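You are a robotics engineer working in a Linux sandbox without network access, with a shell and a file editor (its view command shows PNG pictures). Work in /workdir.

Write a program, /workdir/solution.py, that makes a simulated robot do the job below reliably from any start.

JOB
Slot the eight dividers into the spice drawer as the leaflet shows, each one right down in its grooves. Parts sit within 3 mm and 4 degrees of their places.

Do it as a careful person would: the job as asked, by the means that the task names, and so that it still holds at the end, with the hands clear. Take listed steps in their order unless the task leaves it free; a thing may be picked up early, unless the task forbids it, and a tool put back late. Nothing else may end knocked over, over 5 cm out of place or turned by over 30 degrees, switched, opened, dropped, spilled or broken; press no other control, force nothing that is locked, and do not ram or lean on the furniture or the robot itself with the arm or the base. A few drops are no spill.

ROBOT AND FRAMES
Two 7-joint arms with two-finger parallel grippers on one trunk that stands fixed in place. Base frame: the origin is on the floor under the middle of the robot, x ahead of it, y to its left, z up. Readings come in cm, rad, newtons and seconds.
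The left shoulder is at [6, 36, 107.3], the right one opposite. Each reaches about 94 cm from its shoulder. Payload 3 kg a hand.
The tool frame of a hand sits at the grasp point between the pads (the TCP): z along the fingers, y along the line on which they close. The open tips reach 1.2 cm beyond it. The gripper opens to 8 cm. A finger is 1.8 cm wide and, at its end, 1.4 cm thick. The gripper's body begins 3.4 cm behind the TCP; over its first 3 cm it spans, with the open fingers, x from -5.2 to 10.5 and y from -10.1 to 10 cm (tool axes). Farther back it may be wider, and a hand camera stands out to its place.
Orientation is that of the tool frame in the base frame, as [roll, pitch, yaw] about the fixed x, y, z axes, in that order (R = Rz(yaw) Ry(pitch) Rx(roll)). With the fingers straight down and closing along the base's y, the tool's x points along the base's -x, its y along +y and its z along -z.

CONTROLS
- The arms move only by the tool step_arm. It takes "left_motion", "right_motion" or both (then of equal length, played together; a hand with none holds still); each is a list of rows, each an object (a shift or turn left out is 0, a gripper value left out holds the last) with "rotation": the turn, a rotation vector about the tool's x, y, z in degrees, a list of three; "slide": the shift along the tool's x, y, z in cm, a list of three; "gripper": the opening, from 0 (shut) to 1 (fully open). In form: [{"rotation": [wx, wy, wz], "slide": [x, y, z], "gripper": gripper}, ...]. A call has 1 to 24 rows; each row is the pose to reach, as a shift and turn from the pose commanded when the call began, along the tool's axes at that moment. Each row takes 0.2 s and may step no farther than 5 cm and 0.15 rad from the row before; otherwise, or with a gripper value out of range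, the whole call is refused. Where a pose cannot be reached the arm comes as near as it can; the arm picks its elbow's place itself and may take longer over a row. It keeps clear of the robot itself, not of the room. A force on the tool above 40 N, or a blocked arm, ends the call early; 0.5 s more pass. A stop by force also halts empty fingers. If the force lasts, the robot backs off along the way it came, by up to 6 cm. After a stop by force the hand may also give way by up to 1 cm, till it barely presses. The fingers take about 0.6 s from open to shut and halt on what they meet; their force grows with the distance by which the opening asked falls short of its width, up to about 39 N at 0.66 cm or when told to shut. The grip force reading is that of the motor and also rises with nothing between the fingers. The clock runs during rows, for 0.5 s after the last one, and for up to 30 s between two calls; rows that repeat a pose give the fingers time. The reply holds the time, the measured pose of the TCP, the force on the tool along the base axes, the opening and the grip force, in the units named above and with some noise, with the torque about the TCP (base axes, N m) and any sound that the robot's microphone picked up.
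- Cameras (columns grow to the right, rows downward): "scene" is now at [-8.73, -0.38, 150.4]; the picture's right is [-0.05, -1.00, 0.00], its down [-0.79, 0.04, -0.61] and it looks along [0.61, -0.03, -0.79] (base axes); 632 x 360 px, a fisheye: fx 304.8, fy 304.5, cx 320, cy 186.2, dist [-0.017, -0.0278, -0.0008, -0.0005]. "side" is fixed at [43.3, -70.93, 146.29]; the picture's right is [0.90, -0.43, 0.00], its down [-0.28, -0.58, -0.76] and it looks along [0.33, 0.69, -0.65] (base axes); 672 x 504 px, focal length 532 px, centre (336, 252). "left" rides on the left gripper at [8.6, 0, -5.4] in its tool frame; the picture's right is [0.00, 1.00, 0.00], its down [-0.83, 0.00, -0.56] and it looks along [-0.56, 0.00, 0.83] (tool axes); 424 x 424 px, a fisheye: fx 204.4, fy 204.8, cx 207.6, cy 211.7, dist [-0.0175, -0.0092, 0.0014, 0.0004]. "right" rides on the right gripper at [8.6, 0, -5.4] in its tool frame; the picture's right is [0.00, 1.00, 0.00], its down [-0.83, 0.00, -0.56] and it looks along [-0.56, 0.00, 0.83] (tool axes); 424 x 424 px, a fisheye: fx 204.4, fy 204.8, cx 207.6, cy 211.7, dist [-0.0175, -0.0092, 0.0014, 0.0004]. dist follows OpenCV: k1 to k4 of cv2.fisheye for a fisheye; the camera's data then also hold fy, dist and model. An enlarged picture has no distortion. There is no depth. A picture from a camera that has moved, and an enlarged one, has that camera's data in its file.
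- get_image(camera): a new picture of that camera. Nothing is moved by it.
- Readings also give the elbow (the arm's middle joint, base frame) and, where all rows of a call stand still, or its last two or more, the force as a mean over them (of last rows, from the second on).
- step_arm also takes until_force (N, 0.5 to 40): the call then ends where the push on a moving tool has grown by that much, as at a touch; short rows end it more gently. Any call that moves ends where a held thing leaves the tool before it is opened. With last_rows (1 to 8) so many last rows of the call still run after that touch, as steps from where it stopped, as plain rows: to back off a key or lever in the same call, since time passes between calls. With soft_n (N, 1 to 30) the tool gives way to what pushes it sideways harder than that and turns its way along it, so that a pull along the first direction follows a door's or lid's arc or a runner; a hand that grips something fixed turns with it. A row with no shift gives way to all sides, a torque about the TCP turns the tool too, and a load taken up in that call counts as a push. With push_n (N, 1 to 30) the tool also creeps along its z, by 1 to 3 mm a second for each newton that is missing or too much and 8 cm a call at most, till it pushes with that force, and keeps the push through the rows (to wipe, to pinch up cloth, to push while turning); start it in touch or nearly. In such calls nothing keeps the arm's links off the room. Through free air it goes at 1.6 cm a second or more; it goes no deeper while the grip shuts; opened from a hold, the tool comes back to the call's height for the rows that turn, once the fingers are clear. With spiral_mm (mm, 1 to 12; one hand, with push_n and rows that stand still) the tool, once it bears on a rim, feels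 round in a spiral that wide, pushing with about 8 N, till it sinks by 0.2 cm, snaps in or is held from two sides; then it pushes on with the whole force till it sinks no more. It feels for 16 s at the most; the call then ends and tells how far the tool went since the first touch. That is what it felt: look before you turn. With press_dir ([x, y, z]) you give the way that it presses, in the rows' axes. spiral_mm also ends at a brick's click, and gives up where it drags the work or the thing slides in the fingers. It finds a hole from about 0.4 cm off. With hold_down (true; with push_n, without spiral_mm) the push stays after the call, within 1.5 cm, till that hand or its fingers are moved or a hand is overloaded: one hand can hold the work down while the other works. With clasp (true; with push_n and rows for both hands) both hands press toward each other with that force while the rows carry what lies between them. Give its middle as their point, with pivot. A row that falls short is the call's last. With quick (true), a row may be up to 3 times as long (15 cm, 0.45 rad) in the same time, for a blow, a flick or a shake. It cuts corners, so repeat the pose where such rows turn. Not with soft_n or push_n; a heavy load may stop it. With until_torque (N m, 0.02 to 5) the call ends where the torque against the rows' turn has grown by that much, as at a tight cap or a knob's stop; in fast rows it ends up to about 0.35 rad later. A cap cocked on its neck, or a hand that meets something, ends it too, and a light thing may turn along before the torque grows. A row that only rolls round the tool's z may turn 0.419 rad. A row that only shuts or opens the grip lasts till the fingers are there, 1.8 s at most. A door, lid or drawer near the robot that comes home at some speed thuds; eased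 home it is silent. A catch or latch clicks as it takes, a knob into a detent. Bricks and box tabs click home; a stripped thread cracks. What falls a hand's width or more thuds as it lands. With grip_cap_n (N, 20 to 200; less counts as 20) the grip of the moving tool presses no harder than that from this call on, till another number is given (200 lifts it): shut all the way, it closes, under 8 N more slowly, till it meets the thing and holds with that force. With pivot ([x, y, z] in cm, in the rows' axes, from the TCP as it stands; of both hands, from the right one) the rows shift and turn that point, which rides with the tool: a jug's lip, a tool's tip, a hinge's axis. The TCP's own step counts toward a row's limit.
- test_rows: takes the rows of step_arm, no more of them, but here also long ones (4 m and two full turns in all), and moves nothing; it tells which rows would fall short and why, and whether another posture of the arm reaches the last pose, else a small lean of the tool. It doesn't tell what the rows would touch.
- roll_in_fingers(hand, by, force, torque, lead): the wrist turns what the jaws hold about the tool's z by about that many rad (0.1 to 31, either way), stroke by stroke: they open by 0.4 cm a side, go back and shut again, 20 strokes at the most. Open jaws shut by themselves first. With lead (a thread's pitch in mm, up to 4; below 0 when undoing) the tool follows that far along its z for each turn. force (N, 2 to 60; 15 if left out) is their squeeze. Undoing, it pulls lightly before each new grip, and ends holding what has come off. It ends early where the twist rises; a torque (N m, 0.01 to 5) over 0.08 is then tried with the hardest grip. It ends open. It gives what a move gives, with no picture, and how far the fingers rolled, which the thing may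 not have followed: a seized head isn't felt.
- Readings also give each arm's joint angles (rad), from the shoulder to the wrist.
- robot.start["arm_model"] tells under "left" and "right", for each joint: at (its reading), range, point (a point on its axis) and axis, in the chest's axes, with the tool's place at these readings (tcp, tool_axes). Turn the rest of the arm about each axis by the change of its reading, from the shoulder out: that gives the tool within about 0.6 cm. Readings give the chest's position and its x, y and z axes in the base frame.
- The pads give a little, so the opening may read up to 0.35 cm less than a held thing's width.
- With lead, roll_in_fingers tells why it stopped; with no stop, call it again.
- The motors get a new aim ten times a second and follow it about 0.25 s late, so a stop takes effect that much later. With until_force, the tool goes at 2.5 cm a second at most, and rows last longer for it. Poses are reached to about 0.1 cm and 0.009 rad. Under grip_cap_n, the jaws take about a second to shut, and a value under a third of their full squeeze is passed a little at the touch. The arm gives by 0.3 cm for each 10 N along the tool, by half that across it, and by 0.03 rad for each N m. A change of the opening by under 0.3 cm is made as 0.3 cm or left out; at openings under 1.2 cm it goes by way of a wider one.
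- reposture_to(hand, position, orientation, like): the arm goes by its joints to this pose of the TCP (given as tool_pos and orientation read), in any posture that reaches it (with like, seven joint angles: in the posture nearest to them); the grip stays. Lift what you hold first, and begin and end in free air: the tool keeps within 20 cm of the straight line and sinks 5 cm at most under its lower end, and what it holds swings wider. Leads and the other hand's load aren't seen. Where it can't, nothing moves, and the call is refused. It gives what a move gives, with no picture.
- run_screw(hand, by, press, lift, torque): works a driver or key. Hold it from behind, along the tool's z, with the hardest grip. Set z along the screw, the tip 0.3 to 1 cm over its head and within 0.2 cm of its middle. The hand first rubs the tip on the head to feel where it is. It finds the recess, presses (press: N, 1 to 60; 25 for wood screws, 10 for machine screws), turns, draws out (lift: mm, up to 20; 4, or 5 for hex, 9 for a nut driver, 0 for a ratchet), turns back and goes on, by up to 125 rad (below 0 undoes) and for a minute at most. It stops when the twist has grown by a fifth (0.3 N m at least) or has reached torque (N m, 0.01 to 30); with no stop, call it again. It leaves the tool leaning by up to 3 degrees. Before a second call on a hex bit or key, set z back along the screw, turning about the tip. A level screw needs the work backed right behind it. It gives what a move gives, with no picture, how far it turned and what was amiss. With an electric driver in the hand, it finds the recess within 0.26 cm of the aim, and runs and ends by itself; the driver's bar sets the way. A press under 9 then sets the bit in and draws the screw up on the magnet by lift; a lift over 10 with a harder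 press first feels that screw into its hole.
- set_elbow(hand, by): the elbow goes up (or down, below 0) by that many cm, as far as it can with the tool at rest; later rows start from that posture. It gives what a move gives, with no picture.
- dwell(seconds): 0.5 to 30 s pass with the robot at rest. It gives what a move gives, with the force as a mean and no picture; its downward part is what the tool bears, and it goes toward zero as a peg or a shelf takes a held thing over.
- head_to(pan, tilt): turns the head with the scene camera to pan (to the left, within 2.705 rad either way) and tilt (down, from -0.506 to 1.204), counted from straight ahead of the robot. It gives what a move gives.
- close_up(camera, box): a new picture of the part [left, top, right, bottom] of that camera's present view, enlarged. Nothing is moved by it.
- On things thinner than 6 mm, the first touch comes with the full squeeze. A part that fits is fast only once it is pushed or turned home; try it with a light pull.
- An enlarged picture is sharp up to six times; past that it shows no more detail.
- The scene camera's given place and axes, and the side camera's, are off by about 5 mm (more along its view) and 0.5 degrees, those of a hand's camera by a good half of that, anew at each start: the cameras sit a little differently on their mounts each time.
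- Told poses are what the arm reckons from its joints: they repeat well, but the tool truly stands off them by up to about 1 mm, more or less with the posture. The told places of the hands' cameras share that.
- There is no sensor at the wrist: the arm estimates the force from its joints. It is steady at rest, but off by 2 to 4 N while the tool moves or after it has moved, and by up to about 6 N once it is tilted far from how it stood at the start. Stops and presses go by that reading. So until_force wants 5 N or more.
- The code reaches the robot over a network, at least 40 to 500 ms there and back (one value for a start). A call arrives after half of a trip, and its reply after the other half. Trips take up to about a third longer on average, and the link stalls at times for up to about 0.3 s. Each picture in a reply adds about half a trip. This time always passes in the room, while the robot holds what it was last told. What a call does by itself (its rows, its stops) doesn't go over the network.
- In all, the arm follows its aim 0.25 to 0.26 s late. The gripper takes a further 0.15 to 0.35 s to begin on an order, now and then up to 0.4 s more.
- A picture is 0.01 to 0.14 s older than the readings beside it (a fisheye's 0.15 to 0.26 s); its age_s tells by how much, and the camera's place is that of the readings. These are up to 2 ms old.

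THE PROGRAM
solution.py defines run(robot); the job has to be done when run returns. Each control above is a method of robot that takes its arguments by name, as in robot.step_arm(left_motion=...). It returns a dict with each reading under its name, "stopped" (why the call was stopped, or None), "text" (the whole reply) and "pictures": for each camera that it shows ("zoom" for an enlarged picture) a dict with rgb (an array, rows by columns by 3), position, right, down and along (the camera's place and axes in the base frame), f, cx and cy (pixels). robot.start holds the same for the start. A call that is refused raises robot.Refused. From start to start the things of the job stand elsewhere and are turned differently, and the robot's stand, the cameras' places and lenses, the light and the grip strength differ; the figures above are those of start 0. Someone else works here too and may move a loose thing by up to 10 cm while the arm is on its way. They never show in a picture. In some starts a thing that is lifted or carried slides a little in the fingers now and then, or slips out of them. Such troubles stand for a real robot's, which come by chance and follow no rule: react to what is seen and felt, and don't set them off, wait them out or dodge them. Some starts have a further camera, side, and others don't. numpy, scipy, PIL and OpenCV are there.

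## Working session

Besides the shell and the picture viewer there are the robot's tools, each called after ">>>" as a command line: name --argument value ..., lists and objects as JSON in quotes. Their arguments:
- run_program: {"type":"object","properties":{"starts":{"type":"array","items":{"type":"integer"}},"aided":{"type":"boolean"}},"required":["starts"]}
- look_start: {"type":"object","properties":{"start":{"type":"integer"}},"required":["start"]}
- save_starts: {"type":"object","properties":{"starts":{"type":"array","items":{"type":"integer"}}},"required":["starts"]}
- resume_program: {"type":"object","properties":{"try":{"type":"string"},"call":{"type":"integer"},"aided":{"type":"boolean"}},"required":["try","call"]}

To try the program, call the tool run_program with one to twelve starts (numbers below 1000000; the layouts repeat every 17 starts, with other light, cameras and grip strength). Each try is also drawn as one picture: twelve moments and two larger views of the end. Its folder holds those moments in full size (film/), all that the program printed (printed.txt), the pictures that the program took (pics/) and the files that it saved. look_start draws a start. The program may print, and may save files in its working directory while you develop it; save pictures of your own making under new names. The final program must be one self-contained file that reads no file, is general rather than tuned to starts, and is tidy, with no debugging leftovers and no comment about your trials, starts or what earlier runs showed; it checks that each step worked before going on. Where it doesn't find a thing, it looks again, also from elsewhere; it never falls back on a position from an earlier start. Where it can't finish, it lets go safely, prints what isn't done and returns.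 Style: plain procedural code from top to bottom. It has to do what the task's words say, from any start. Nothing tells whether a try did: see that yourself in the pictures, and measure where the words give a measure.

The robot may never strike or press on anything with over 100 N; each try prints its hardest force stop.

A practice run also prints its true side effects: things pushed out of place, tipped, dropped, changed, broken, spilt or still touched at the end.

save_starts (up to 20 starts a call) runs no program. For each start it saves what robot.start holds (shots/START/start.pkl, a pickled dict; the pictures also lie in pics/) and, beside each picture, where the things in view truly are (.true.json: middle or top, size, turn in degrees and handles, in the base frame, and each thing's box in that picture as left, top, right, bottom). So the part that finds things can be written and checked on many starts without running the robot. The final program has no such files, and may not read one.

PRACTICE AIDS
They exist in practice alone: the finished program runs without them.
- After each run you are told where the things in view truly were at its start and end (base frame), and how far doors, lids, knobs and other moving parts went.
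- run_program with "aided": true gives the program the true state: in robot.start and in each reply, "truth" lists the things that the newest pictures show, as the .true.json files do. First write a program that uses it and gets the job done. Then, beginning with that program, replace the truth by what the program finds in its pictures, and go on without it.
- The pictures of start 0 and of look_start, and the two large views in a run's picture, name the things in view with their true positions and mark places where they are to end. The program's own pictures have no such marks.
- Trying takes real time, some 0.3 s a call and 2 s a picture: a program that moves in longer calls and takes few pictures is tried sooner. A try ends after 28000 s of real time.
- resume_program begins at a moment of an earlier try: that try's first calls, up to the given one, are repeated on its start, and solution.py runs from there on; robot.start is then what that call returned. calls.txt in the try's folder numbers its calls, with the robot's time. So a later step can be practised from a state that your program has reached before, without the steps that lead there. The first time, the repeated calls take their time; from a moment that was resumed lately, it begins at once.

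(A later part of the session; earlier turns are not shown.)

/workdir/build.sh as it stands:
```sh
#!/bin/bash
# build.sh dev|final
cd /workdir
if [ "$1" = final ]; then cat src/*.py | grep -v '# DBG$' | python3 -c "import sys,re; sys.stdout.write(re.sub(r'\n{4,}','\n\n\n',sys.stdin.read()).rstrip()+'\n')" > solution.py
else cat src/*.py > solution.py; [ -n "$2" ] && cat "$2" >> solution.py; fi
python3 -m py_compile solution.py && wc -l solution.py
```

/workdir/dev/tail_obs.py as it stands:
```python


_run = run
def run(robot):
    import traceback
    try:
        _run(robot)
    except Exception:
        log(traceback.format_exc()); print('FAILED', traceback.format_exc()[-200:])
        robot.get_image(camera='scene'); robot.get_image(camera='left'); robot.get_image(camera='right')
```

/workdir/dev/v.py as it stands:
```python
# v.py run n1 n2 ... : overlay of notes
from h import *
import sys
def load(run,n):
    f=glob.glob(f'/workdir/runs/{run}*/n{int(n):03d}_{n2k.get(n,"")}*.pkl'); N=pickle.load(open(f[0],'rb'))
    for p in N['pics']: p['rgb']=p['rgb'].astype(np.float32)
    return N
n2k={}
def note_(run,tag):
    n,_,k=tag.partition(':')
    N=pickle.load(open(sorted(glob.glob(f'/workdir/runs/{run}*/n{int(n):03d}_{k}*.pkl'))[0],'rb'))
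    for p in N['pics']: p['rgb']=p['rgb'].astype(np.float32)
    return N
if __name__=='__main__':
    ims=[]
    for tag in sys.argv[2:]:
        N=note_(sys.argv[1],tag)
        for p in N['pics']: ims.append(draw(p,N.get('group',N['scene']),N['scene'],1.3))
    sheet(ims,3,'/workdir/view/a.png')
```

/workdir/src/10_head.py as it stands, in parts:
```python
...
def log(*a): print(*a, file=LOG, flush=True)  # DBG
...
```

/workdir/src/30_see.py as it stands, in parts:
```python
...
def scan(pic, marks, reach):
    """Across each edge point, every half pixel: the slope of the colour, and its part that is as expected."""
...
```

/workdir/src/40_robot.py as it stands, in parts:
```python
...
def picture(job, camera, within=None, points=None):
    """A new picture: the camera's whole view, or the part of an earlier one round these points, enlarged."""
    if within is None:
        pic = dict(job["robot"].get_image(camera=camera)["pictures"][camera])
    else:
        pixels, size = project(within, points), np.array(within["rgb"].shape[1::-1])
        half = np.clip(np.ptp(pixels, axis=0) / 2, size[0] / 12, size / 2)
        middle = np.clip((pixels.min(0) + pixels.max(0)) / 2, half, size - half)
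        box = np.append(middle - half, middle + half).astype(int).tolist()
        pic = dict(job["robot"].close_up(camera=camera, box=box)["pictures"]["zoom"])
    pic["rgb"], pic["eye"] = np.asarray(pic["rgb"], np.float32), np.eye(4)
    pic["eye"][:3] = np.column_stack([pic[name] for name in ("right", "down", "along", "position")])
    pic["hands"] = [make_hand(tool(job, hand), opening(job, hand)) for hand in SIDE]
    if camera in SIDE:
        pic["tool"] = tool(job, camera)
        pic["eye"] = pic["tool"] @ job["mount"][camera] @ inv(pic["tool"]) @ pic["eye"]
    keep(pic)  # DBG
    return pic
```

```bash
cd /workdir; cp solution.py dev/solution_v1_dev.py; tail -28 runs/009_start22/log.txt | cut -c1-220; for s in 17 18 19 21 22 23; do echo == $s; grep -E '^(held|edge|down)' runs/009_start$s/log.txt | awk '/^edge/{printf "%s %.1f %.2f; ",$1,$2,$3} /^down/{printf "%s ",$4}'; echo; done
```

```text
  move left (79.93 1.39 78.72 | -177.37 13.65 -0.01) err [ 0.09 -0.   -0.25  0.16 -0.12 -0.1 ] [0.2, -2.0, 2.6] [0.02, -0.01, 0.05] 0.6 28.2 stopped in row 13 (left hand): the force on the tool changed by as much as was 
down (5.60 6.93 5.76 | -89.92 -0.07 -0.08)
  grip left 1.8 0.1 [-0.8, -1.6, 2.4] None
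  move left (79.96 1.49 87.97 | -177.31 13.58 -0.09) err [-0.01  0.06 -0.   -0.   -0.2   0.  ] [-0.3, -1.1, -0.4] [0.11, 0.03, -0.19] 1.8 0.0 None 
locate drawer (72.82 6.75 74.03 | -87.29 0.00 -0.07) 0.91 [-0.08  0.05 -0.01  0.04 -0.03  0.05]
seated 0.88
===== ('short', np.float64(5.6), -6.9, 90) 370.7
  move left (79.92 32.99 87.03 | -164.71 -0.03 -0.01) err [ 0.08  0.05 -0.06  0.54  0.56  0.29] [0.0, -3.5, 1.1] [0.4, 0.0, -0.03] 2.8 0.0 None 
locate stand (78.08 39.49 73.99 | -74.87 -0.02 -0.05) 0.58 [-0.   -0.07 -0.04 -0.03 -0.06 -0.27]
part short 0.82 [ 0.05 -0.   -0.    0.05  0.01  0.  ]
  move left (79.79 32.97 81.59 | -164.86 -0.05 0.05) err [-0.04  0.   -0.08 -0.08 -0.42  0.12] [-0.2, -1.7, 1.0] [0.26, -0.07, -0.06] 2.8 0.1 None 
  move left (79.79 32.97 78.99 | -164.86 -0.05 0.05) err [ 0.04  0.02  0.03 -0.08 -0.22  0.12] [1.0, -1.2, 1.5] [0.22, 0.07, 0.03] 2.8 0.0 None 
  grip left 0.6 28.5 [1.0, -0.9, 1.7] None
  move left (79.82 32.97 87.96 | -164.93 -0.17 0.09) err [ 0.02 -0.07  0.05 -0.   -0.   -0.  ] [0.6, -1.4, -0.8] [0.17, 0.03, -0.16] 0.0 21.5 stopped in row 6 (left hand): the held thing left the tool; the commanded pose
Traceback (most recent call last):
  File "solution.py", line 851, in run
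    _run(robot)
    ~~~~^^^^^^^
  File "solution.py", line 840, in run
    take(job, hand, part, grip)
    ~~~~^^^^^^^^^^^^^^^^^^^^^^^
  File "solution.py", line 779, in take
    go(job, hand, raised(tool(job, hand), 9), pace=2.5)
    ~~^^^^^^^^^^^^^^^^^^^^^^^^^^^^^^^^^^^^^^^^^^^^^^^^^
  File "solution.py", line 502, in go
    raise Trouble(f"the {hand} hand did not get where it was sent")
<run_path>.Trouble: the left hand did not get where it was sent

== 17
edge 56.6 0.27; edge 62.5 0.05; 5.90 5.83 5.71 5.73 5.73 5.83 5.76 5.86 
== 18
edge 57.0 0.39; edge 57.3 0.22; 5.85 5.78 5.85 5.86 5.88 5.88 5.79 5.91 
== 19
edge 52.1 0.49; edge 59.3 0.10; 5.82 5.80 5.90 5.77 5.80 5.83 5.77 5.79 
== 21
edge 56.8 0.39; edge 56.8 0.44; 6.05 6.06 5.80 5.84 5.84 5.94 5.78 5.88 
== 22
edge 57.0 0.47; edge 61.9 0.19; 5.83 5.80 5.73 5.78 5.85 5.78 5.76 
== 23
edge 61.8 0.44; edge 61.8 0.41; 5.85 6.01 5.75 5.73 5.73 5.77 5.89 5.83 
```

View /workdir/runs/009_start22/film.png

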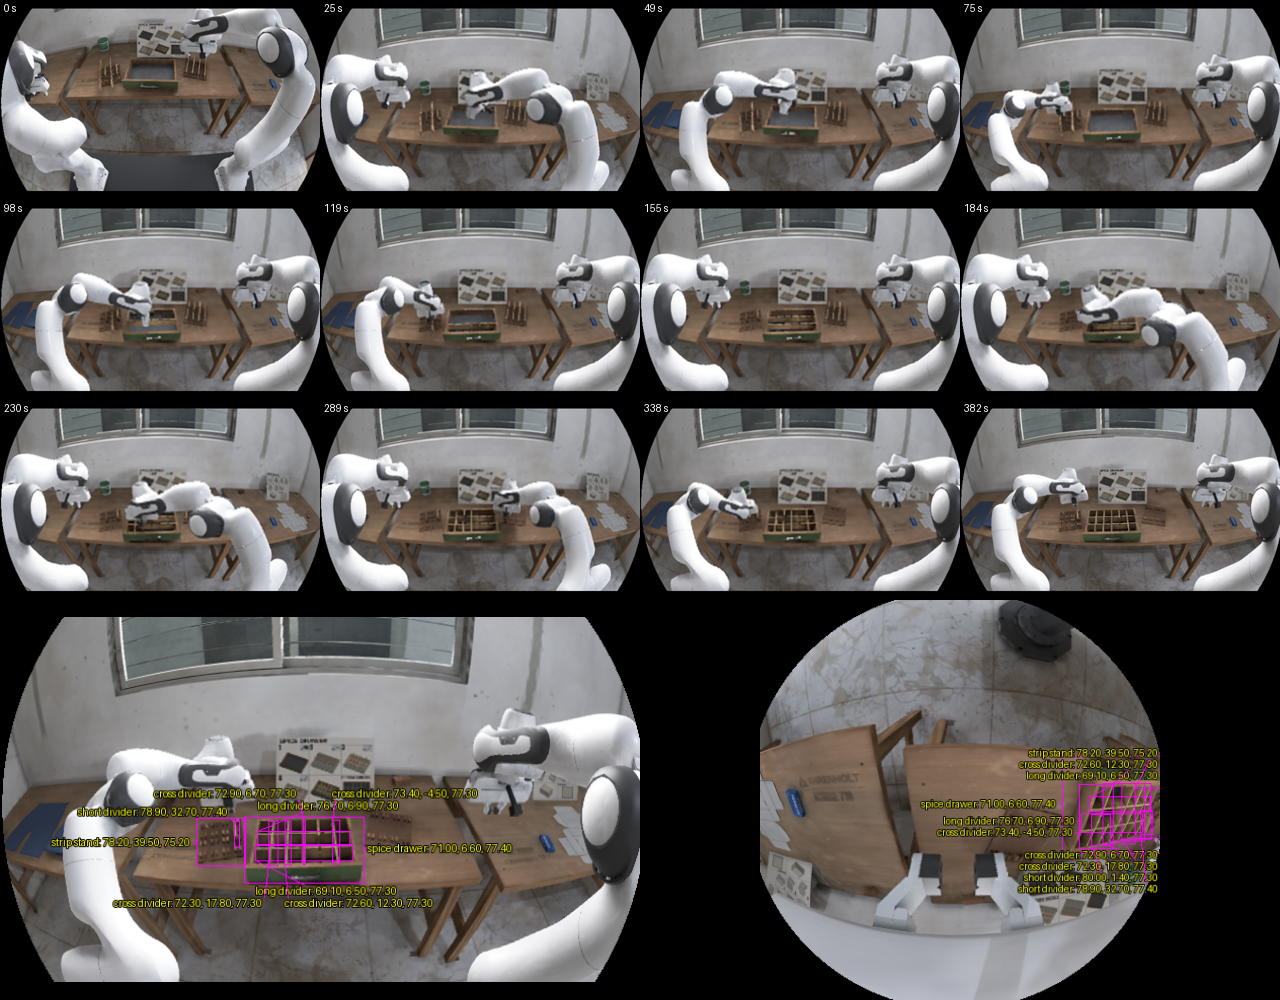

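```bash
cd /workdir; cat > dev/scan.py <<'E'
import sys,re,glob,numpy as np
for f in sorted(sum([glob.glob(f'/workdir/runs/{a}*/log.txt') for a in sys.argv[1:]],[])):
    print('==',f.split('/')[-2]); slot=''; lo={}
    for l in open(f):
        if l.startswith('====='): slot=re.sub(r'np.float64|[(),\']','',l[6:]).strip()
        m=re.match(r'(held|part) (\w+) ([\d.]+) \[([^\]]*)\]',l)
        if m:
            v=np.array(m[4].split(),float); lo[m[1]]=min(lo.get(m[1],1),float(m[3]))
            if max(abs(v[:3]))>0.2 or max(abs(v[3:]))>2 or float(m[3])<0.7: print('  ',slot,'|',l.strip()[:130])
        m=re.match(r'locate (\w+) \([^)]*\) ([\d.]+) \[([^\]]*)\]',l)
        if m:
            v=np.array(m[3].split(),float); lo[m[1]]=min(lo.get(m[1],1),float(m[2]))
            if slot and (max(abs(v[:2]))>0.8 or float(m[2])<0.5): print('  ',slot,'|',l.strip()[:130])
        if 'left the tool' in l or 'Trouble' in l or 'thud' in l or 'Error' in l: print('  ',slot,'|',l.strip()[:60],'...',l.strip()[-110:])
    print('   lows',lo)
E
python3 dev/scan.py 009
```

```text
== 009_start17
   cross -11.2 0.0 90 163.3 | held cross 0.64 [-0.08  0.03 -0.12  0.    0.57  0.38] in drawer (-11.25 -0.05 9.52 | 90.25 0.21 -0.18)
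   cross 0.0 0.0 90 266.5 | part cross 0.89 [0.21 0.01 0.   0.1  0.01 0.03]
   cross 0.0 0.0 90 266.5 | held cross 0.73 [-0.23  0.09  0.05  0.02 -0.55  0.02] in drawer (-0.02 -0.30 12.44 | 89.75 -0.36 0.12)
   lows {'stand': 0.57, 'drawer': 0.71, 'part': 0.84, 'held': 0.64}
== 009_start18
   lows {'stand': 0.68, 'drawer': 0.76, 'part': 0.83, 'held': 0.73}
== 009_start19
   cross -5.6 0.0 90 196.7 | part cross 0.89 [-0.23 -0.    0.    0.01 -0.   -0.05]
   cross -5.6 0.0 90 196.7 | held cross 0.74 [ 0.31 -0.05  0.09  0.01 -0.03 -0.29] in drawer (-5.63 -0.39 12.46 | -90.00 0.07 0.15)
   cross 11.2 0.0 90 285.8 | part cross 0.87 [-0.24  0.    0.    0.01 -0.01 -0.04]
   cross 11.2 0.0 90 285.8 | held cross 0.72 [ 0.36 -0.03  0.12 -0.01 -0.99 -0.26] in drawer (11.18 -0.42 12.53 | -90.10 -0.50 0.13)
   short 5.6 6.9 -90 333.9 | held short 0.69 [-0.05 -0.01 -0.03  0.    0.75 -0.08] in drawer (5.60 6.91 9.68 | -89.98 0.41 0.23)
   lows {'stand': 0.64, 'drawer': 0.69, 'part': 0.84, 'held': 0.69}
== 009_start21
   long 0.0 3.8 0 122.1 | held long 0.74 [ 0.05 -0.04  0.38 -0.    2.42 -0.34] in drawer (0.02 3.75 12.75 | 179.37 1.44 -0.18)
   cross -5.6 0.0 90 229.5 | held cross 0.8 [-0.26  0.04  0.17  0.    1.16  0.19] in drawer (-5.42 0.24 12.58 | -90.07 0.80 -0.10)
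   cross 0.0 0.0 90 279.3 | held cross 0.81 [-0.01  0.02  0.26  0.01  1.65  0.31] in drawer (0.15 -0.00 12.68 | -90.01 1.16 -0.16)
   cross 11.2 0.0 90 329.0 | held cross 0.69 [-0.01  0.   -0.02  0.01 -0.51  0.04] in drawer (11.21 0.04 9.63 | -89.86 -0.21 -0.01)
   short 5.6 -6.9 90 441.8 | locate stand (85.63 35.35 74.04 | -86.92 0.03 -0.05) 0.36 [ 0.05  0.02  0.02 -0.01 -0.02 -0.1 ]
   short 5.6 -6.9 90 441.8 | part short 0.4 [-0.03  0.03 -0.   -0.04  0.   -0.03]
   short 5.6 -6.9 90 441.8 | held short 0.65 [ 0.05 -0.01  0.03 -0.    0.31 -0.  ] in drawer (5.58 -6.88 9.62 | 90.20 -0.27 -0.22)
   lows {'stand': 0.36, 'drawer': 0.72, 'part': 0.4, 'held': 0.65}
== 009_start22
   long 0.0 -3.8 0 65.0 | held long 0.9 [-0.05 -0.01 -0.28  0.02  3.23  0.24] in drawer (-0.07 -3.79 12.14 | 0.34 1.72 0.18)
   long 0.0 -3.8 0 65.0 | held long 0.92 [ 0.01 -0.02 -0.38  0.01  4.67 -0.03] in drawer (0.06 -3.81 11.00 | -0.07 2.58 0.16)
   cross -11.2 0.0 90 149.2 | part cross 0.92 [ 0.27 -0.   -0.   -0.2   0.01 -0.06]
   cross -11.2 0.0 90 149.2 | held cross 0.64 [-0.08  0.2   0.01 -0.03  0.02  0.06] in drawer (-11.19 -0.16 12.30 | 89.85 0.33 -0.29)
   cross -5.6 0.0 90 198.8 | part cross 0.91 [ 0.24 -0.01 -0.   -0.1   0.01 -0.02]
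   cross 0.0 0.0 90 239.7 | held cross 0.67 [ 0.21  0.2   0.07  0.01 -2.    0.01] in drawer (-0.16 0.25 12.45 | 90.07 -1.29 -0.01)
   cross 0.0 0.0 90 239.7 | held cross 0.69 [-0.01  0.01 -0.02  0.01  0.44  0.18] in drawer (-0.01 -0.02 9.64 | 90.16 0.02 -0.09)
   cross 11.2 0.0 90 282.1 | held cross 0.75 [ 0.05  0.23  0.17  0.01 -0.79  0.34] in drawer (11.01 0.14 12.48 | 90.07 -0.11 0.04)
   short 5.6 6.9 -90 320.4 | held short 0.62 [ 0.03  0.03 -0.03 -0.    0.79  0.01] in drawer (5.66 6.85 11.45 | -90.21 0.33 0.04)
   short 5.6 6.9 -90 320.4 | held short 0.64 [-0.04 -0.01  0.02  0.    0.21 -0.06] in drawer (5.60 6.95 9.59 | -89.73 0.27 0.32)
   short 5.6 -6.9 90 370.7 | move left (79.82 32.97 87.96 | -164.93 -0.17 0.09) err [ 0.0 ... .0 21.5 stopped in row 6 (left hand): the held thing left the tool; the commanded pose is now the measured one
   short 5.6 -6.9 90 370.7 | raise Trouble(f"the {hand} hand did not get where it was sen ... raise Trouble(f"the {hand} hand did not get where it was sent")
   short 5.6 -6.9 90 370.7 | <run_path>.Trouble: the left hand did not get where it was s ... <run_path>.Trouble: the left hand did not get where it was sent
   lows {'stand': 0.54, 'drawer': 0.77, 'part': 0.82, 'held': 0.62}
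== 009_start23
   long 0.0 3.8 0 102.8 | held long 0.83 [-0.05  0.02 -0.17 -0.   -3.71  0.16] in drawer (0.00 3.74 12.15 | -179.68 -2.14 -0.16)
   cross -11.2 0.0 90 140.0 | held cross 0.62 [ 0.17  0.17 -0.06 -0.01  0.05 -0.17] in drawer (-11.11 0.15 12.22 | 90.00 0.25 -0.22)
   cross -11.2 0.0 90 140.0 | held cross 0.68 [ 0.09  0.04 -0.21 -0.01  1.57  0.21] in drawer (-11.22 0.13 11.20 | 90.12 1.04 0.24)
   cross -11.2 0.0 90 140.0 | held cross 0.64 [-0.17 -0.02  0.01 -0.01  1.16 -0.07] in drawer (-11.19 -0.05 9.63 | 90.03 0.47 0.18)
   cross -5.6 0.0 90 184.2 | held cross 0.79 [ 0.2   0.21  0.1  -0.01 -0.26  0.25] in drawer (-5.79 0.21 12.33 | 90.16 0.32 -0.07)
   cross -5.6 0.0 90 184.2 | held cross 0.68 [ 0.04  0.01 -0.04 -0.    0.61 -0.15] in drawer (-5.61 0.07 9.47 | 90.17 0.34 -0.12)
   cross 0.0 0.0 90 221.1 | held cross 0.71 [ 0.03  0.22  0.02 -0.02  0.51  0.45] in drawer (-0.11 0.06 12.29 | 90.09 0.33 0.10)
   cross 0.0 0.0 90 221.1 | held cross 0.65 [-0.02  0.02 -0.13 -0.01  1.05 -0.12] in drawer (-0.00 -0.01 9.55 | 89.96 0.62 0.08)
   cross 11.2 0.0 90 259.7 | part cross 0.93 [ 0.23  0.02 -0.   -0.    0.    0.19]
   cross 11.2 0.0 90 259.7 | held cross 0.77 [ 0.02  0.22 -0.16 -0.    0.21  0.13] in drawer (11.07 0.03 12.18 | 90.17 0.68 0.02)
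   short 5.6 -6.9 90 340.8 | locate stand (80.43 33.75 73.98 | -91.96 -0.11 -0.06) 0.46 [ 0.07 -0.09 -0.05 -0.08 -0.17 -0.04]
   lows {'stand': 0.46, 'drawer': 0.7, 'part': 0.85, 'held': 0.62}
```

```bash
cd /workdir; python3 - <<'E'
def sub(f,a,b):
    s=open(f).read(); assert a in s,(f,a); open(f,'w').write(s.replace(a,b))
sub('src/40_robot.py','''        pic = dict(job["robot"].get_image(camera=camera)["pictures"][camera])
''','''        reply = job["robot"].get_image(camera=camera)
        pic = dict(reply["pictures"][camera])
        pic['truth'] = reply.get('truth')  # DBG
''')
E
./build.sh dev dev/tail_obs.py
```

```text
856 solution.py
```

>>> run_program --starts '[24,25,26,27,28,29,30,31,32,33,37,39]' --aided true

```text
start 24: the program ran to its end; ended at 342 s after 232 calls; force stops 0; side effects: none; picture: runs/010_start24/film.png
truly, at the start (base frame, cm): spice drawer middle [79.4, 7.1, 77.4], turned -78.0 degrees; long divider middle [80.3, 50.3, 77.4], turned -2.0 degrees; long divider middle [80.0, 41.3, 77.4], turned -2.0 degrees; cross divider middle [82.5, -22.4, 77.4], turned 5.0 degrees; cross divider middle [82.9, -26.8, 77.4], turned 5.0 degrees; cross divider middle [83.3, -31.3, 77.4], turned 5.0 degrees; cross divider middle [83.7, -35.8, 77.4], turned 5.0 degrees; short divider middle [80.2, 45.8, 77.4], turned -2.0 degrees; short divider middle [79.9, 36.8, 77.4], turned -2.0 degrees; strip stand middle [80.1, 43.5, 75.2], turned -92.0 degrees
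truly, at the end (base frame, cm): spice drawer middle [72.1, 9.4, 77.4], turned -81.0 degrees; long divider middle [70.2, 9.1, 77.3], turned -81.0 degrees; long divider middle [77.7, 10.3, 77.3], turned -81.0 degrees; cross divider middle [82.5, -22.3, 77.4], turned 5.0 degrees; cross divider middle [73.9, 9.7, 77.3], turned 9.0 degrees; cross divider middle [73.0, 15.2, 77.3], turned 9.0 degrees; cross divider middle [72.1, 20.8, 77.3], turned 9.0 degrees; short divider middle [80.2, 46.0, 77.4], turned -2.0 degrees; short divider middle [79.9, 37.0, 77.4], turned -2.0 degrees; strip stand middle [83.1, -29.1, 75.2], turned -85.0 degrees; strip stand middle [80.1, 43.8, 75.2], turned -92.0 degrees; plywood block middle [119.8, -39.0, 75.8], turned -78.0 degrees; leaflet middle [110.3, 11.6, 87.3], turned -86.0 degrees
FAILED ^^^^^^^^^^^^^^^^^^^^^^^^^^^^
  File "solution.py", line 502, in go
    raise Trouble(f"the {hand} hand did not get where it was sent")
<run_path>.Trouble: the right hand did not get where it was sent

start 25: the program ran to its end; ended at 409 s after 322 calls; force stops 0; side effects: none; picture: runs/010_start25/film.png
truly, at the start (base frame, cm): spice drawer middle [73.9, 8.2, 77.4], turned -89.0 degrees; long divider middle [76.1, 49.9, 77.4], turned 3.0 degrees; long divider middle [76.5, 40.9, 77.4], turned 3.0 degrees; cross divider middle [75.8, -22.6, 77.4], turned 11.0 degrees; cross divider middle [76.7, -27.0, 77.4], turned 11.0 degrees; cross divider middle [77.6, -31.4, 77.4], turned 11.0 degrees; cross divider middle [78.4, -35.8, 77.4], turned 11.0 degrees; short divider middle [76.3, 45.4, 77.4], turned 3.0 degrees; short divider middle [76.7, 36.4, 77.4], turned 3.0 degrees; strip stand middle [77.1, -29.2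, 75.2], turned -79.0 degrees; strip stand middle [76.4, 43.2, 75.2], turned -87.0 degrees
truly, at the end (base frame, cm): spice drawer middle [73.5, 7.8, 77.4], turned -91.0 degrees; long divider middle [71.5, 7.8, 77.3], turned -91.0 degrees; long divider middle [79.2, 7.7, 77.3], turned 89.0 degrees; cross divider middle [75.2, -3.5, 77.3], turned -1.0 degrees; cross divider middle [75.4, 7.8, 77.3], turned -1.0 degrees; cross divider middle [75.4, 13.4, 77.3], turned -1.0 degrees; cross divider middle [75.5, 19.0, 77.3], turned -1.0 degrees; short divider middle [82.2, 2.1, 77.3], turned -1.0 degrees; short divider middle [68.4, 2.3, 77.3], turned 179.0 degrees; strip stand middle [76.4, 43.3, 75.2], turned -87.0 degrees

start 26: the program ran to its end; ended at 459 s after 336 calls; force stops 0; side effects: none; picture: runs/010_start26/film.png
truly, at the start (base frame, cm): spice drawer middle [77.7, 6.3, 77.4], turned -100.0 degrees; long divider middle [80.2, 50.6, 77.4], turned -1.0 degrees; long divider middle [79.9, 41.6, 77.4], turned -1.0 degrees; cross divider middle [78.4, -24.0, 77.4], turned -8.0 degrees; cross divider middle [77.8, -28.5, 77.4], turned -8.0 degrees; cross divider middle [77.2, -32.9, 77.4], turned -8.0 degrees; cross divider middle [76.5, -37.4, 77.4], turned -8.0 degrees; short divider middle [80.1, 46.1, 77.4], turned -1.0 degrees; short divider middle [79.8, 37.1, 77.4], turned -1.0 degrees; strip stand middle [80.0, 43.9, 75.2], turned -91.0 degrees
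truly, at the end (base frame, cm): spice drawer middle [77.3, 6.1, 77.4], turned -100.0 degrees; long divider middle [75.4, 6.4, 77.3], turned -100.0 degrees; long divider middle [82.9, 5.0, 77.3], turned -100.0 degrees; cross divider middle [77.1, -5.3, 77.3], turned -11.0 degrees; cross divider middle [79.1, 5.8, 77.3], turned -10.0 degrees; cross divider middle [80.1, 11.2, 77.3], turned -11.0 degrees; cross divider middle [81.1, 16.7, 77.3], turned -10.0 degrees; short divider middle [84.8, -1.0, 77.3], turned -11.0 degrees; short divider middle [71.4, 1.5, 77.3], turned 170.0 degrees; strip stand middle [80.0, 43.7, 75.2], turned -91.0 degrees; strip stand middle [77.5, -30.7, 75.2], turned -98.0 degrees

start 27: the program ran to its end; ended at 427 s after 331 calls; force stops 0; side effects: none; picture: runs/010_start27/film.png
truly, at the start (base frame, cm): spice drawer middle [77.4, 3.8, 77.4], turned -86.0 degrees; long divider middle [76.8, 45.2, 77.4], turned 21.0 degrees; long divider middle [80.0, 36.8, 77.4], turned 21.0 degrees; cross divider middle [84.7, -27.6, 77.4], turned 0.0 degrees; cross divider middle [84.7, -32.1, 77.4], turned 0.0 degrees; cross divider middle [84.7, -36.6, 77.4], turned 0.0 degrees; cross divider middle [84.7, -41.1, 77.4], turned 0.0 degrees; short divider middle [78.4, 41.0, 77.4], turned 21.0 degrees; short divider middle [81.6, 32.6, 77.4], turned 21.0 degrees; strip stand middle [84.7, -34.4, 75.2], turned -90.0 degrees
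truly, at the end (base frame, cm): spice drawer middle [77.1, 3.5, 77.4], turned -87.0 degrees; long divider middle [75.2, 3.4, 77.3], turned 93.0 degrees; long divider middle [82.9, 3.8, 77.3], turned -87.0 degrees; cross divider middle [79.5, -7.6, 77.3], turned 3.0 degrees; cross divider middle [79.0, 3.6, 77.3], turned 3.0 degrees; cross divider middle [78.7, 9.2, 77.3], turned 3.0 degrees; cross divider middle [78.5, 14.8, 77.3], turned 3.0 degrees; short divider middle [86.2, -1.7, 77.3], turned 3.0 degrees; short divider middle [72.4, -2.3, 77.3], turned -178.0 degrees; strip stand middle [79.2, 38.9, 75.2], turned -69.0 degrees

start 28: the program ran to its end; ended at 166 s after 121 calls; force stops 0; side effects: none; picture: runs/010_start28/film.png
truly, at the start (base frame, cm): spice drawer middle [74.5, -1.4, 77.4], turned -96.0 degrees; long divider middle [76.1, 40.5, 77.4], turned 12.0 degrees; long divider middle [78.0, 31.7, 77.4], turned 12.0 degrees; cross divider middle [69.4, -34.3, 77.4], turned 25.0 degrees; cross divider middle [71.3, -38.4, 77.4], turned 25.0 degrees; cross divider middle [73.2, -42.5, 77.4], turned 25.0 degrees; cross divider middle [75.2, -46.5, 77.4], turned 25.0 degrees; short divider middle [77.0, 36.1, 77.4], turned 12.0 degrees; short divider middle [79.0, 27.3, 77.4], turned 12.0 degrees; strip stand middle [77.5, 33.9, 75.2], turned -78.0 degrees
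truly, at the end (base frame, cm): spice drawer middle [69.9, 2.2, 77.4], turned -91.0 degrees; long divider middle [68.0, 2.3, 77.3], turned 89.0 degrees; long divider middle [75.6, 2.0, 77.3], turned 89.0 degrees; cross divider middle [69.4, -34.3, 77.4], turned 25.0 degrees; cross divider middle [71.3, -38.4, 77.4], turned 25.0 degrees; cross divider middle [73.2, -42.5, 77.4], turned 25.0 degrees; cross divider middle [74.6, -46.7, 77.4], turned 25.0 degrees; short divider middle [77.0, 36.1, 77.4], turned 12.0 degrees; short divider middle [79.0, 27.3, 77.4], turned 12.0 degrees; strip stand middle [72.3, -40.4, 75.2], turned -65.0 degrees; strip stand middle [77.5, 33.9, 75.2], turned -78.0 degrees
FAILED ^^^^^^^^^^^^^^^^^^^^^^^^^^^^
  File "solution.py", line 502, in go
    raise Trouble(f"the {hand} hand did not get where it was sent")
<run_path>.Trouble: the right hand did not get where it was sent

start 29: the program ran to its end; ended at 374 s after 263 calls; force stops 0; side effects: sd short1 is still touched; picture: runs/010_start29/film.png
truly, at the start (base frame, cm): spice drawer middle [79.7, 10.9, 77.4], turned -91.0 degrees; long divider middle [81.7, 49.0, 77.4], turned 11.0 degrees; long divider middle [83.5, 40.1, 77.4], turned 11.0 degrees; cross divider middle [82.3, -16.5, 77.4], turned -22.0 degrees; cross divider middle [80.7, -20.7, 77.4], turned -22.0 degrees; cross divider middle [79.0, -24.9, 77.4], turned -22.0 degrees; cross divider middle [77.3, -29.1, 77.4], turned -22.0 degrees; short divider middle [82.6, 44.6, 77.4], turned 11.0 degrees; short divider middle [84.3, 35.7, 77.4], turned 11.0 degrees; strip stand middle [79.8, -22.8, 75.2], turned -112.0 degrees
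truly, at the end (base frame, cm): spice drawer middle [77.1, 11.2, 77.4], turned -90.0 degrees; long divider middle [75.2, 11.2, 77.3], turned -90.0 degrees; long divider middle [82.8, 11.2, 77.3], turned -90.0 degrees; cross divider middle [79.0, 22.4, 77.3], turned 0.0 degrees; cross divider middle [79.1, -0.1, 77.3], turned 0.0 degrees; cross divider middle [79.0, 11.2, 77.3], turned 0.0 degrees; cross divider middle [79.0, 16.8, 77.3], turned 0.0 degrees; short divider middle [85.5, 5.5, 86.5], turned 0.0 degrees; short divider middle [84.3, 35.7, 77.4], turned 11.0 degrees; leaflet middle [111.3, 13.0, 87.3], turned -89.0 degrees; strip stand middle [79.7, -23.0, 75.2], turned -112.0 degrees; strip stand middle [83.0, 42.3, 75.2], turned -79.0 degrees
FAILED ^^^^^^^^^^^^^^^^^^^^^^^^^^^^^
  File "solution.py", line 502, in go
    raise Trouble(f"the {hand} hand did not get where it was sent")
<run_path>.Trouble: the left hand did not get where it was sent

start 30: the program ran to its end; ended at 435 s after 323 calls; force stops 0; side effects: none; picture: runs/010_start30/film.png
truly, at the start (base frame, cm): spice drawer middle [75.3, 3.3, 77.4], turned -97.0 degrees; long divider middle [70.1, 43.6, 77.4], turned 16.0 degrees; long divider middle [72.6, 35.0, 77.4], turned 16.0 degrees; cross divider middle [79.7, -26.5, 77.4], turned 10.0 degrees; cross divider middle [80.5, -30.9, 77.4], turned 10.0 degrees; cross divider middle [81.2, -35.4, 77.4], turned 10.0 degrees; cross divider middle [82.0, -39.8, 77.4], turned 10.0 degrees; short divider middle [71.4, 39.3, 77.4], turned 16.0 degrees; short divider middle [73.9, 30.6, 77.4], turned 16.0 degrees; strip stand middle [80.8, -33.2, 75.2], turned -80.0 degrees; strip stand middle [72.0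, 37.1, 75.2], turned -74.0 degrees
truly, at the end (base frame, cm): spice drawer middle [75.1, 3.2, 77.4], turned -98.0 degrees; long divider middle [73.2, 3.4, 77.3], turned 82.0 degrees; long divider middle [80.8, 2.5, 77.3], turned 82.0 degrees; cross divider middle [75.5, -8.1, 77.3], turned -8.0 degrees; cross divider middle [77.0, 3.0, 77.3], turned -8.0 degrees; cross divider middle [77.8, 8.5, 77.3], turned -8.0 degrees; cross divider middle [78.5, 14.1, 77.3], turned -8.0 degrees; short divider middle [83.1, -3.5, 77.3], turned -8.0 degrees; short divider middle [69.4, -1.7, 77.3], turned 172.0 degrees; strip stand middle [72.0, 37.2, 75.2], turned -74.0 degrees

start 31: the program ran to its end; ended at 414 s after 324 calls; force stops 0; side effects: none; picture: runs/010_start31/film.png
truly, at the start (base frame, cm): spice drawer middle [76.5, 2.6, 77.4], turned -84.0 degrees; long divider middle [71.2, 45.6, 77.4], turned 5.0 degrees; long divider middle [72.0, 36.6, 77.4], turned 5.0 degrees; cross divider middle [72.1, -26.9, 77.4], turned -24.0 degrees; cross divider middle [70.3, -31.1, 77.4], turned -24.0 degrees; cross divider middle [68.5, -35.2, 77.4], turned -24.0 degrees; cross divider middle [66.7, -39.3, 77.4], turned -24.0 degrees; short divider middle [71.6, 41.1, 77.4], turned 5.0 degrees; short divider middle [72.4, 32.1, 77.4], turned 5.0 degrees; strip stand middle [71.8, 38.9, 75.2], turned -85.0 degrees; strip stand middle [69.4, -33.1, 75.2], turned -114.0 degrees
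truly, at the end (base frame, cm): spice drawer middle [76.5, 2.6, 77.4], turned -84.0 degrees; long divider middle [74.5, 2.4, 77.3], turned 96.0 degrees; long divider middle [82.1, 3.2, 77.3], turned 96.0 degrees; cross divider middle [79.4, -8.3, 77.3], turned 6.0 degrees; cross divider middle [78.3, 2.8, 77.3], turned 6.0 degrees; cross divider middle [77.8, 8.4, 77.3], turned 6.0 degrees; cross divider middle [77.2, 14.0, 77.3], turned 6.0 degrees; short divider middle [85.8, -2.1, 77.3], turned 6.0 degrees; short divider middle [72.1, -3.5, 77.3], turned -175.0 degrees; strip stand middle [71.8, 39.0, 75.2], turned -85.0 degrees; strip stand middle [69.5, -33.0, 75.2], turned -114.0 degrees

start 32: the program ran to its end; ended at 170 s after 121 calls; force stops 0; side effects: sd cross4 is still touched; picture: runs/010_start32/film.png
truly, at the start (base frame, cm): spice drawer middle [80.3, -5.1, 77.4], turned -169.0 degrees; long divider middle [77.8, 33.0, 77.4], turned 13.0 degrees; long divider middle [79.8, 24.2, 77.4], turned 13.0 degrees; cross divider middle [77.2, -33.3, 77.4], turned -19.0 degrees; cross divider middle [75.7, -37.5, 77.4], turned -19.0 degrees; cross divider middle [74.2, -41.7, 77.4], turned -19.0 degrees; cross divider middle [72.7, -46.0, 77.4], turned -19.0 degrees; short divider middle [78.8, 28.6, 77.4], turned 13.0 degrees; short divider middle [80.8, 19.8, 77.4], turned 13.0 degrees; strip stand middle [74.9, -39.6, 75.2], turned -109.0 degrees
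truly, at the end (base frame, cm): spice drawer middle [77.0, -4.6, 77.4], turned -179.0 degrees; long divider middle [77.0, -2.7, 77.3], turned 1.0 degrees; long divider middle [77.1, -10.3, 77.3], turned 1.0 degrees; cross divider middle [77.2, -33.3, 77.4], turned -19.0 degrees; cross divider middle [75.7, -37.5, 77.4], turned -19.0 degrees; cross divider middle [74.2, -41.7, 77.4], turned -19.0 degrees; cross divider middle [83.5, -16.3, 86.4], turned -71.0 degrees; short divider middle [78.8, 28.5, 77.4], turned 13.0 degrees; short divider middle [80.8, 19.7, 77.4], turned 13.0 degrees; strip stand middle [74.9, -39.6, 75.2], turned -109.0 degrees; leaflet middle [115.4, -4.0, 87.3], turned -89.0 degrees
FAILED ^^^^^^^^^^^^^^^^^^^^^^^^^^^^
  File "solution.py", line 502, in go
    raise Trouble(f"the {hand} hand did not get where it was sent")
<run_path>.Trouble: the right hand did not get where it was sent

start 33: the program ran to its end; ended at 132 s after 82 calls; force stops 0; side effects: none; picture: runs/010_start33/film.png
truly, at the start (base frame, cm): spice drawer middle [75.5, 6.1, 77.4], turned -92.0 degrees; long divider middle [83.6, 45.0, 77.4], turned -2.0 degrees; long divider middle [83.4, 36.0, 77.4], turned -2.0 degrees; cross divider middle [67.4, -21.1, 77.4], turned -7.0 degrees; cross divider middle [66.9, -25.6, 77.4], turned -7.0 degrees; cross divider middle [66.4, -30.0, 77.4], turned -7.0 degrees; cross divider middle [65.9, -34.5, 77.4], turned -7.0 degrees; short divider middle [83.5, 40.5, 77.4], turned -2.0 degrees; short divider middle [83.2, 31.5, 77.4], turned -2.0 degrees; strip stand middle [66.6, -27.8, 75.2], turned -97.0 degrees; strip stand middle [83.4, 38.3, 75.2], turned -92.0 degrees
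truly, at the end (base frame, cm): spice drawer middle [71.2, 8.1, 77.4], turned -91.0 degrees; long divider middle [69.4, 8.2, 77.3], turned -91.0 degrees; long divider middle [83.0, 35.8, 77.4], turned -1.0 degrees; cross divider middle [67.4, -21.1, 77.4], turned -7.0 degrees; cross divider middle [66.9, -25.6, 77.4], turned -7.0 degrees; cross divider middle [66.4, -30.0, 77.4], turned -7.0 degrees; cross divider middle [65.9, -34.5, 77.4], turned -7.0 degrees; short divider middle [83.5, 40.3, 77.4], turned -1.0 degrees; short divider middle [83.3, 31.3, 77.4], turned -1.0 degrees; strip stand middle [83.4, 38.0, 75.2], turned -91.0 degrees; leaflet middle [103.0, 5.8, 87.3], turned -86.0 degrees; glue tub middle [113.8, 55.0, 79.7], turned -90.0 degrees; strip stand middle [66.6, -27.8, 75.2], turned -97.0 degrees
FAILED ^^^^^^^^^^^^^^^^^^^^^^^^^^^^^
  File "solution.py", line 502, in go
    raise Trouble(f"the {hand} hand did not get where it was sent")
<run_path>.Trouble: the left hand did not get where it was sent

start 37: the program ran to its end; ended at 421 s after 333 calls; force stops 0; side effects: none; picture: runs/010_start37/film.png
truly, at the start (base frame, cm): spice drawer middle [75.1, 6.3, 77.4], turned -90.0 degrees; long divider middle [78.2, 47.9, 77.4], turned -11.0 degrees; long divider middle [76.5, 39.1, 77.4], turned -11.0 degrees; cross divider middle [75.9, -20.1, 77.4], turned -10.0 degrees; cross divider middle [75.2, -24.6, 77.4], turned -10.0 degrees; cross divider middle [74.4, -29.0, 77.4], turned -10.0 degrees; cross divider middle [73.7, -33.4, 77.4], turned -10.0 degrees; short divider middle [77.4, 43.5, 77.4], turned -11.0 degrees; short divider middle [75.7, 34.7, 77.4], turned -11.0 degrees; strip stand middle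 [74.8, -26.8, 75.2], turned -100.0 degrees; strip stand middle [77.0, 41.3, 75.2], turned -101.0 degrees
truly, at the end (base frame, cm): spice drawer middle [74.9, 6.1, 77.4], turned -91.0 degrees; long divider middle [72.9, 6.1, 77.3], turned -91.0 degrees; long divider middle [80.5, 6.0, 77.3], turned -91.0 degrees; cross divider middle [76.6, -5.2, 77.3], turned -1.0 degrees; cross divider middle [76.8, 6.1, 77.3], turned -1.0 degrees; cross divider middle [76.8, 11.7, 77.3], turned -1.0 degrees; cross divider middle [76.9, 17.3, 77.3], turned -1.0 degrees; short divider middle [83.6, 0.4, 77.3], turned -1.0 degrees; short divider middle [69.8, 0.6, 77.3], turned 179.0 degrees; strip stand middle [76.9, 41.2, 75.2], turned -101.0 degrees; strip stand middle [74.8, -26.9, 75.2], turned -100.0 degrees

start 39: the program ran to its end; ended at 422 s after 328 calls; force stops 0; side effects: none; picture: runs/010_start39/film.png
truly, at the start (base frame, cm): spice drawer middle [75.6, 6.7, 77.4], turned -93.0 degrees; long divider middle [76.4, 45.9, 77.4], turned 15.0 degrees; long divider middle [78.8, 37.3, 77.4], turned 15.0 degrees; cross divider middle [85.5, -21.0, 77.4], turned -15.0 degrees; cross divider middle [84.4, -25.4, 77.4], turned -15.0 degrees; cross divider middle [83.3, -29.7, 77.4], turned -15.0 degrees; cross divider middle [82.1, -34.1, 77.4], turned -15.0 degrees; short divider middle [77.6, 41.6, 77.4], turned 15.0 degrees; short divider middle [79.9, 32.9, 77.4], turned 15.0 degrees
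truly, at the end (base frame, cm): spice drawer middle [75.1, 6.5, 77.4], turned -93.0 degrees; long divider middle [73.3, 6.6, 77.3], turned 87.0 degrees; long divider middle [80.8, 6.2, 77.3], turned -93.0 degrees; cross divider middle [76.3, -4.8, 77.3], turned -3.0 degrees; cross divider middle [77.0, 6.4, 77.3], turned -3.0 degrees; cross divider middle [77.4, 12.0, 77.3], turned -3.0 degrees; cross divider middle [77.7, 17.6, 77.3], turned -3.0 degrees; short divider middle [83.6, 0.4, 77.3], turned -3.0 degrees; short divider middle [69.8, 1.2, 77.3], turned 177.0 degrees; strip stand middle [78.2, 39.4, 75.2], turned -75.0 degrees
```

```bash
cd /workdir
for s in 24 28 29 32 33; do echo == $s; grep -B5 -m1 Traceback runs/010_start$s/log.txt | head -5 | cut -c1-260; done
```

```text
== 24
  move right (80.48 -22.48 78.98 | 5.03 -0.00 0.04) err [-0.07 -0.09  0.    0.42  0.2  -0.48] [-1.9, 0.4, 0.4] [-0.02, -0.45, 0.21] 2.78 0.0 None 
  move right (80.48 -22.48 78.98 | 5.03 -0.00 0.04) err [0.06 0.04 0.01 0.42 0.2  0.42] [-1.0, 0.2, 0.2] [0.01, -0.35, 0.07] 2.78 0.1 None 
  move right (80.48 -22.48 78.98 | 5.03 -0.00 0.04) err [ 0.06  0.03  0.01 -0.5   0.2   0.42] [-0.8, -0.8, 0.1] [0.17, -0.35, 0.08] 2.78 0.0 None 
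  grip right 0.6 26.5 [-0.8, -0.5, -0.1] None
  move right (80.43 -22.47 87.99 | 4.79 0.00 0.32) err [-0.04 -0.02  2.26 -0.    0.2   0.  ] [-1.2, 1.6, -0.5] [-0.18, -0.27, 0.09] 0.0 21.0 stopped in row 5 (right hand): the held thing left the tool; the commanded pose is now the measured one 
== 28
  move right (68.69 -49.51 79.02 | 25.04 -0.01 -0.04) err [ 0.02  0.04  0.04  0.28  0.21 -0.06] [0.3, -1.7, 2.2] [0.17, 0.04, 0.01] 2.75 0.0 None 
  move right (68.69 -49.51 79.02 | 25.04 -0.01 -0.04) err [-0.02 -0.08  0.03 -0.64 -0.19 -0.16] [0.1, -1.7, 2.0] [0.2, 0.04, -0.07] 2.75 0.0 None 
  move right (68.69 -49.51 79.02 | 25.04 -0.01 -0.04) err [-0.04  0.01 -0.08  0.28  0.21 -0.16] [1.2, -1.4, 1.4] [0.08, 0.1, -0.08] 2.75 0.1 None 
  grip right 0.58 22.2 [1.7, -1.1, 2.0] None
  move right (68.73 -49.48 88.05 | 25.13 0.11 -0.21) err [ 0.12  0.07  1.35  0.   -0.    0.  ] [1.1, 0.0, -1.5] [0.0, 0.06, -0.16] 0.0 17.7 stopped in row 5 (right hand): the held thing left the tool; the commanded pose is now the measured one 
== 29
  grip left 0.59 34.3 [0.1, -2.2, 1.8] None
  move left (82.77 44.47 88.04 | -169.00 14.09 0.02) err [ 0.02  0.01  0.03  0.   -0.2  -0.  ] [0.2, -2.1, -2.1] [0.2, 0.22, 0.17] 0.59 34.4 None 
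  move left (71.98 44.47 88.02 | -169.00 13.98 0.02) err [ 0.01 -0.06 -0.03  0.2   0.2  -0.  ] [-0.2, -1.7, 1.5] [0.09, 0.07, 0.01] 0.59 33.8 None 
  move left (85.88 5.49 87.91 | -179.76 14.07 -0.05) err [-0.2   0.03 -0.27 -0.5   0.95  0.22] [-0.8, -1.9, 0.0] [0.01, 0.17, 0.12] 0.59 33.9 None 
  move left (85.88 5.49 85.51 | -179.76 14.07 -0.05) err [ 0.38  0.01 -2.61 -0.5   0.75  0.22] [-0.7, -2.0, -0.6] [0.21, 0.08, 0.06] 0.59 34.2 None 
== 32
  move right (77.76 -47.75 78.98 | 160.51 0.02 -0.06) err [ 0.03 -0.   -0.01  0.05 -0.34 -0.31] [0.2, -1.6, -0.3] [0.15, 0.0, 0.09] 2.79 0.0 None 
  grip right 0.61 34.4 [0.1, -1.5, 0.8] None
  move right (77.79 -47.77 88.01 | 160.69 -0.06 -0.09) err [-0.04  0.01 -0.05  0.    0.    0.2 ] [-0.4, 0.1, -1.6] [-0.1, -0.1, -0.08] 0.61 33.8 None 
  move right (77.41 -47.77 88.06 | 160.58 -0.06 -0.09) err [ 0.02 -0.01  0.03 -0.   -0.   -0.2 ] [0.5, -0.8, -0.5] [0.11, -0.04, -0.15] 0.61 34.4 None 
  move right (88.27 -12.13 87.95 | 91.05 -0.09 0.01) err [ 9.170e+00  3.090e+00  2.000e-02 -2.100e-01 -1.100e-01 -3.184e+01] [0.8, -1.9, -1.4] [0.1, 0.13, 0.03] 0.61 33.9 None 
== 33
  move left (80.49 35.96 79.05 | -1.46 -0.07 -0.14) err [ 0.07  0.01  0.07 -0.3  -0.17 -0.09] [0.4, 0.3, -0.9] [-0.04, 0.09, 0.25] 2.8 0.1 None 
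  move left (80.49 35.96 79.05 | -1.46 -0.07 -0.14) err [-0.04  0.01 -0.07  0.82  0.63 -0.1 ] [0.0, 1.3, -1.1] [-0.18, 0.02, 0.28] 2.8 0.0 None 
  move left (80.49 35.96 79.05 | -1.46 -0.07 -0.14) err [-0.01 -0.1   0.03 -0.18 -0.27 -0.09] [0.0, 0.8, -1.0] [-0.15, 0.07, 0.2] 2.8 0.1 None 
  grip left 0.58 42.2 [-0.1, 0.8, -1.0] None
  move left (80.51 35.88 88.04 | -1.41 -0.23 -0.03) err [ 0.   -0.02  1.3  -0.   -0.1   0.  ] [0.3, -1.0, -1.9] [0.12, 0.05, 0.15] 0.0 32.7 stopped in row 5 (left hand): the held thing left the tool; the commanded pose is now the measured one 
```

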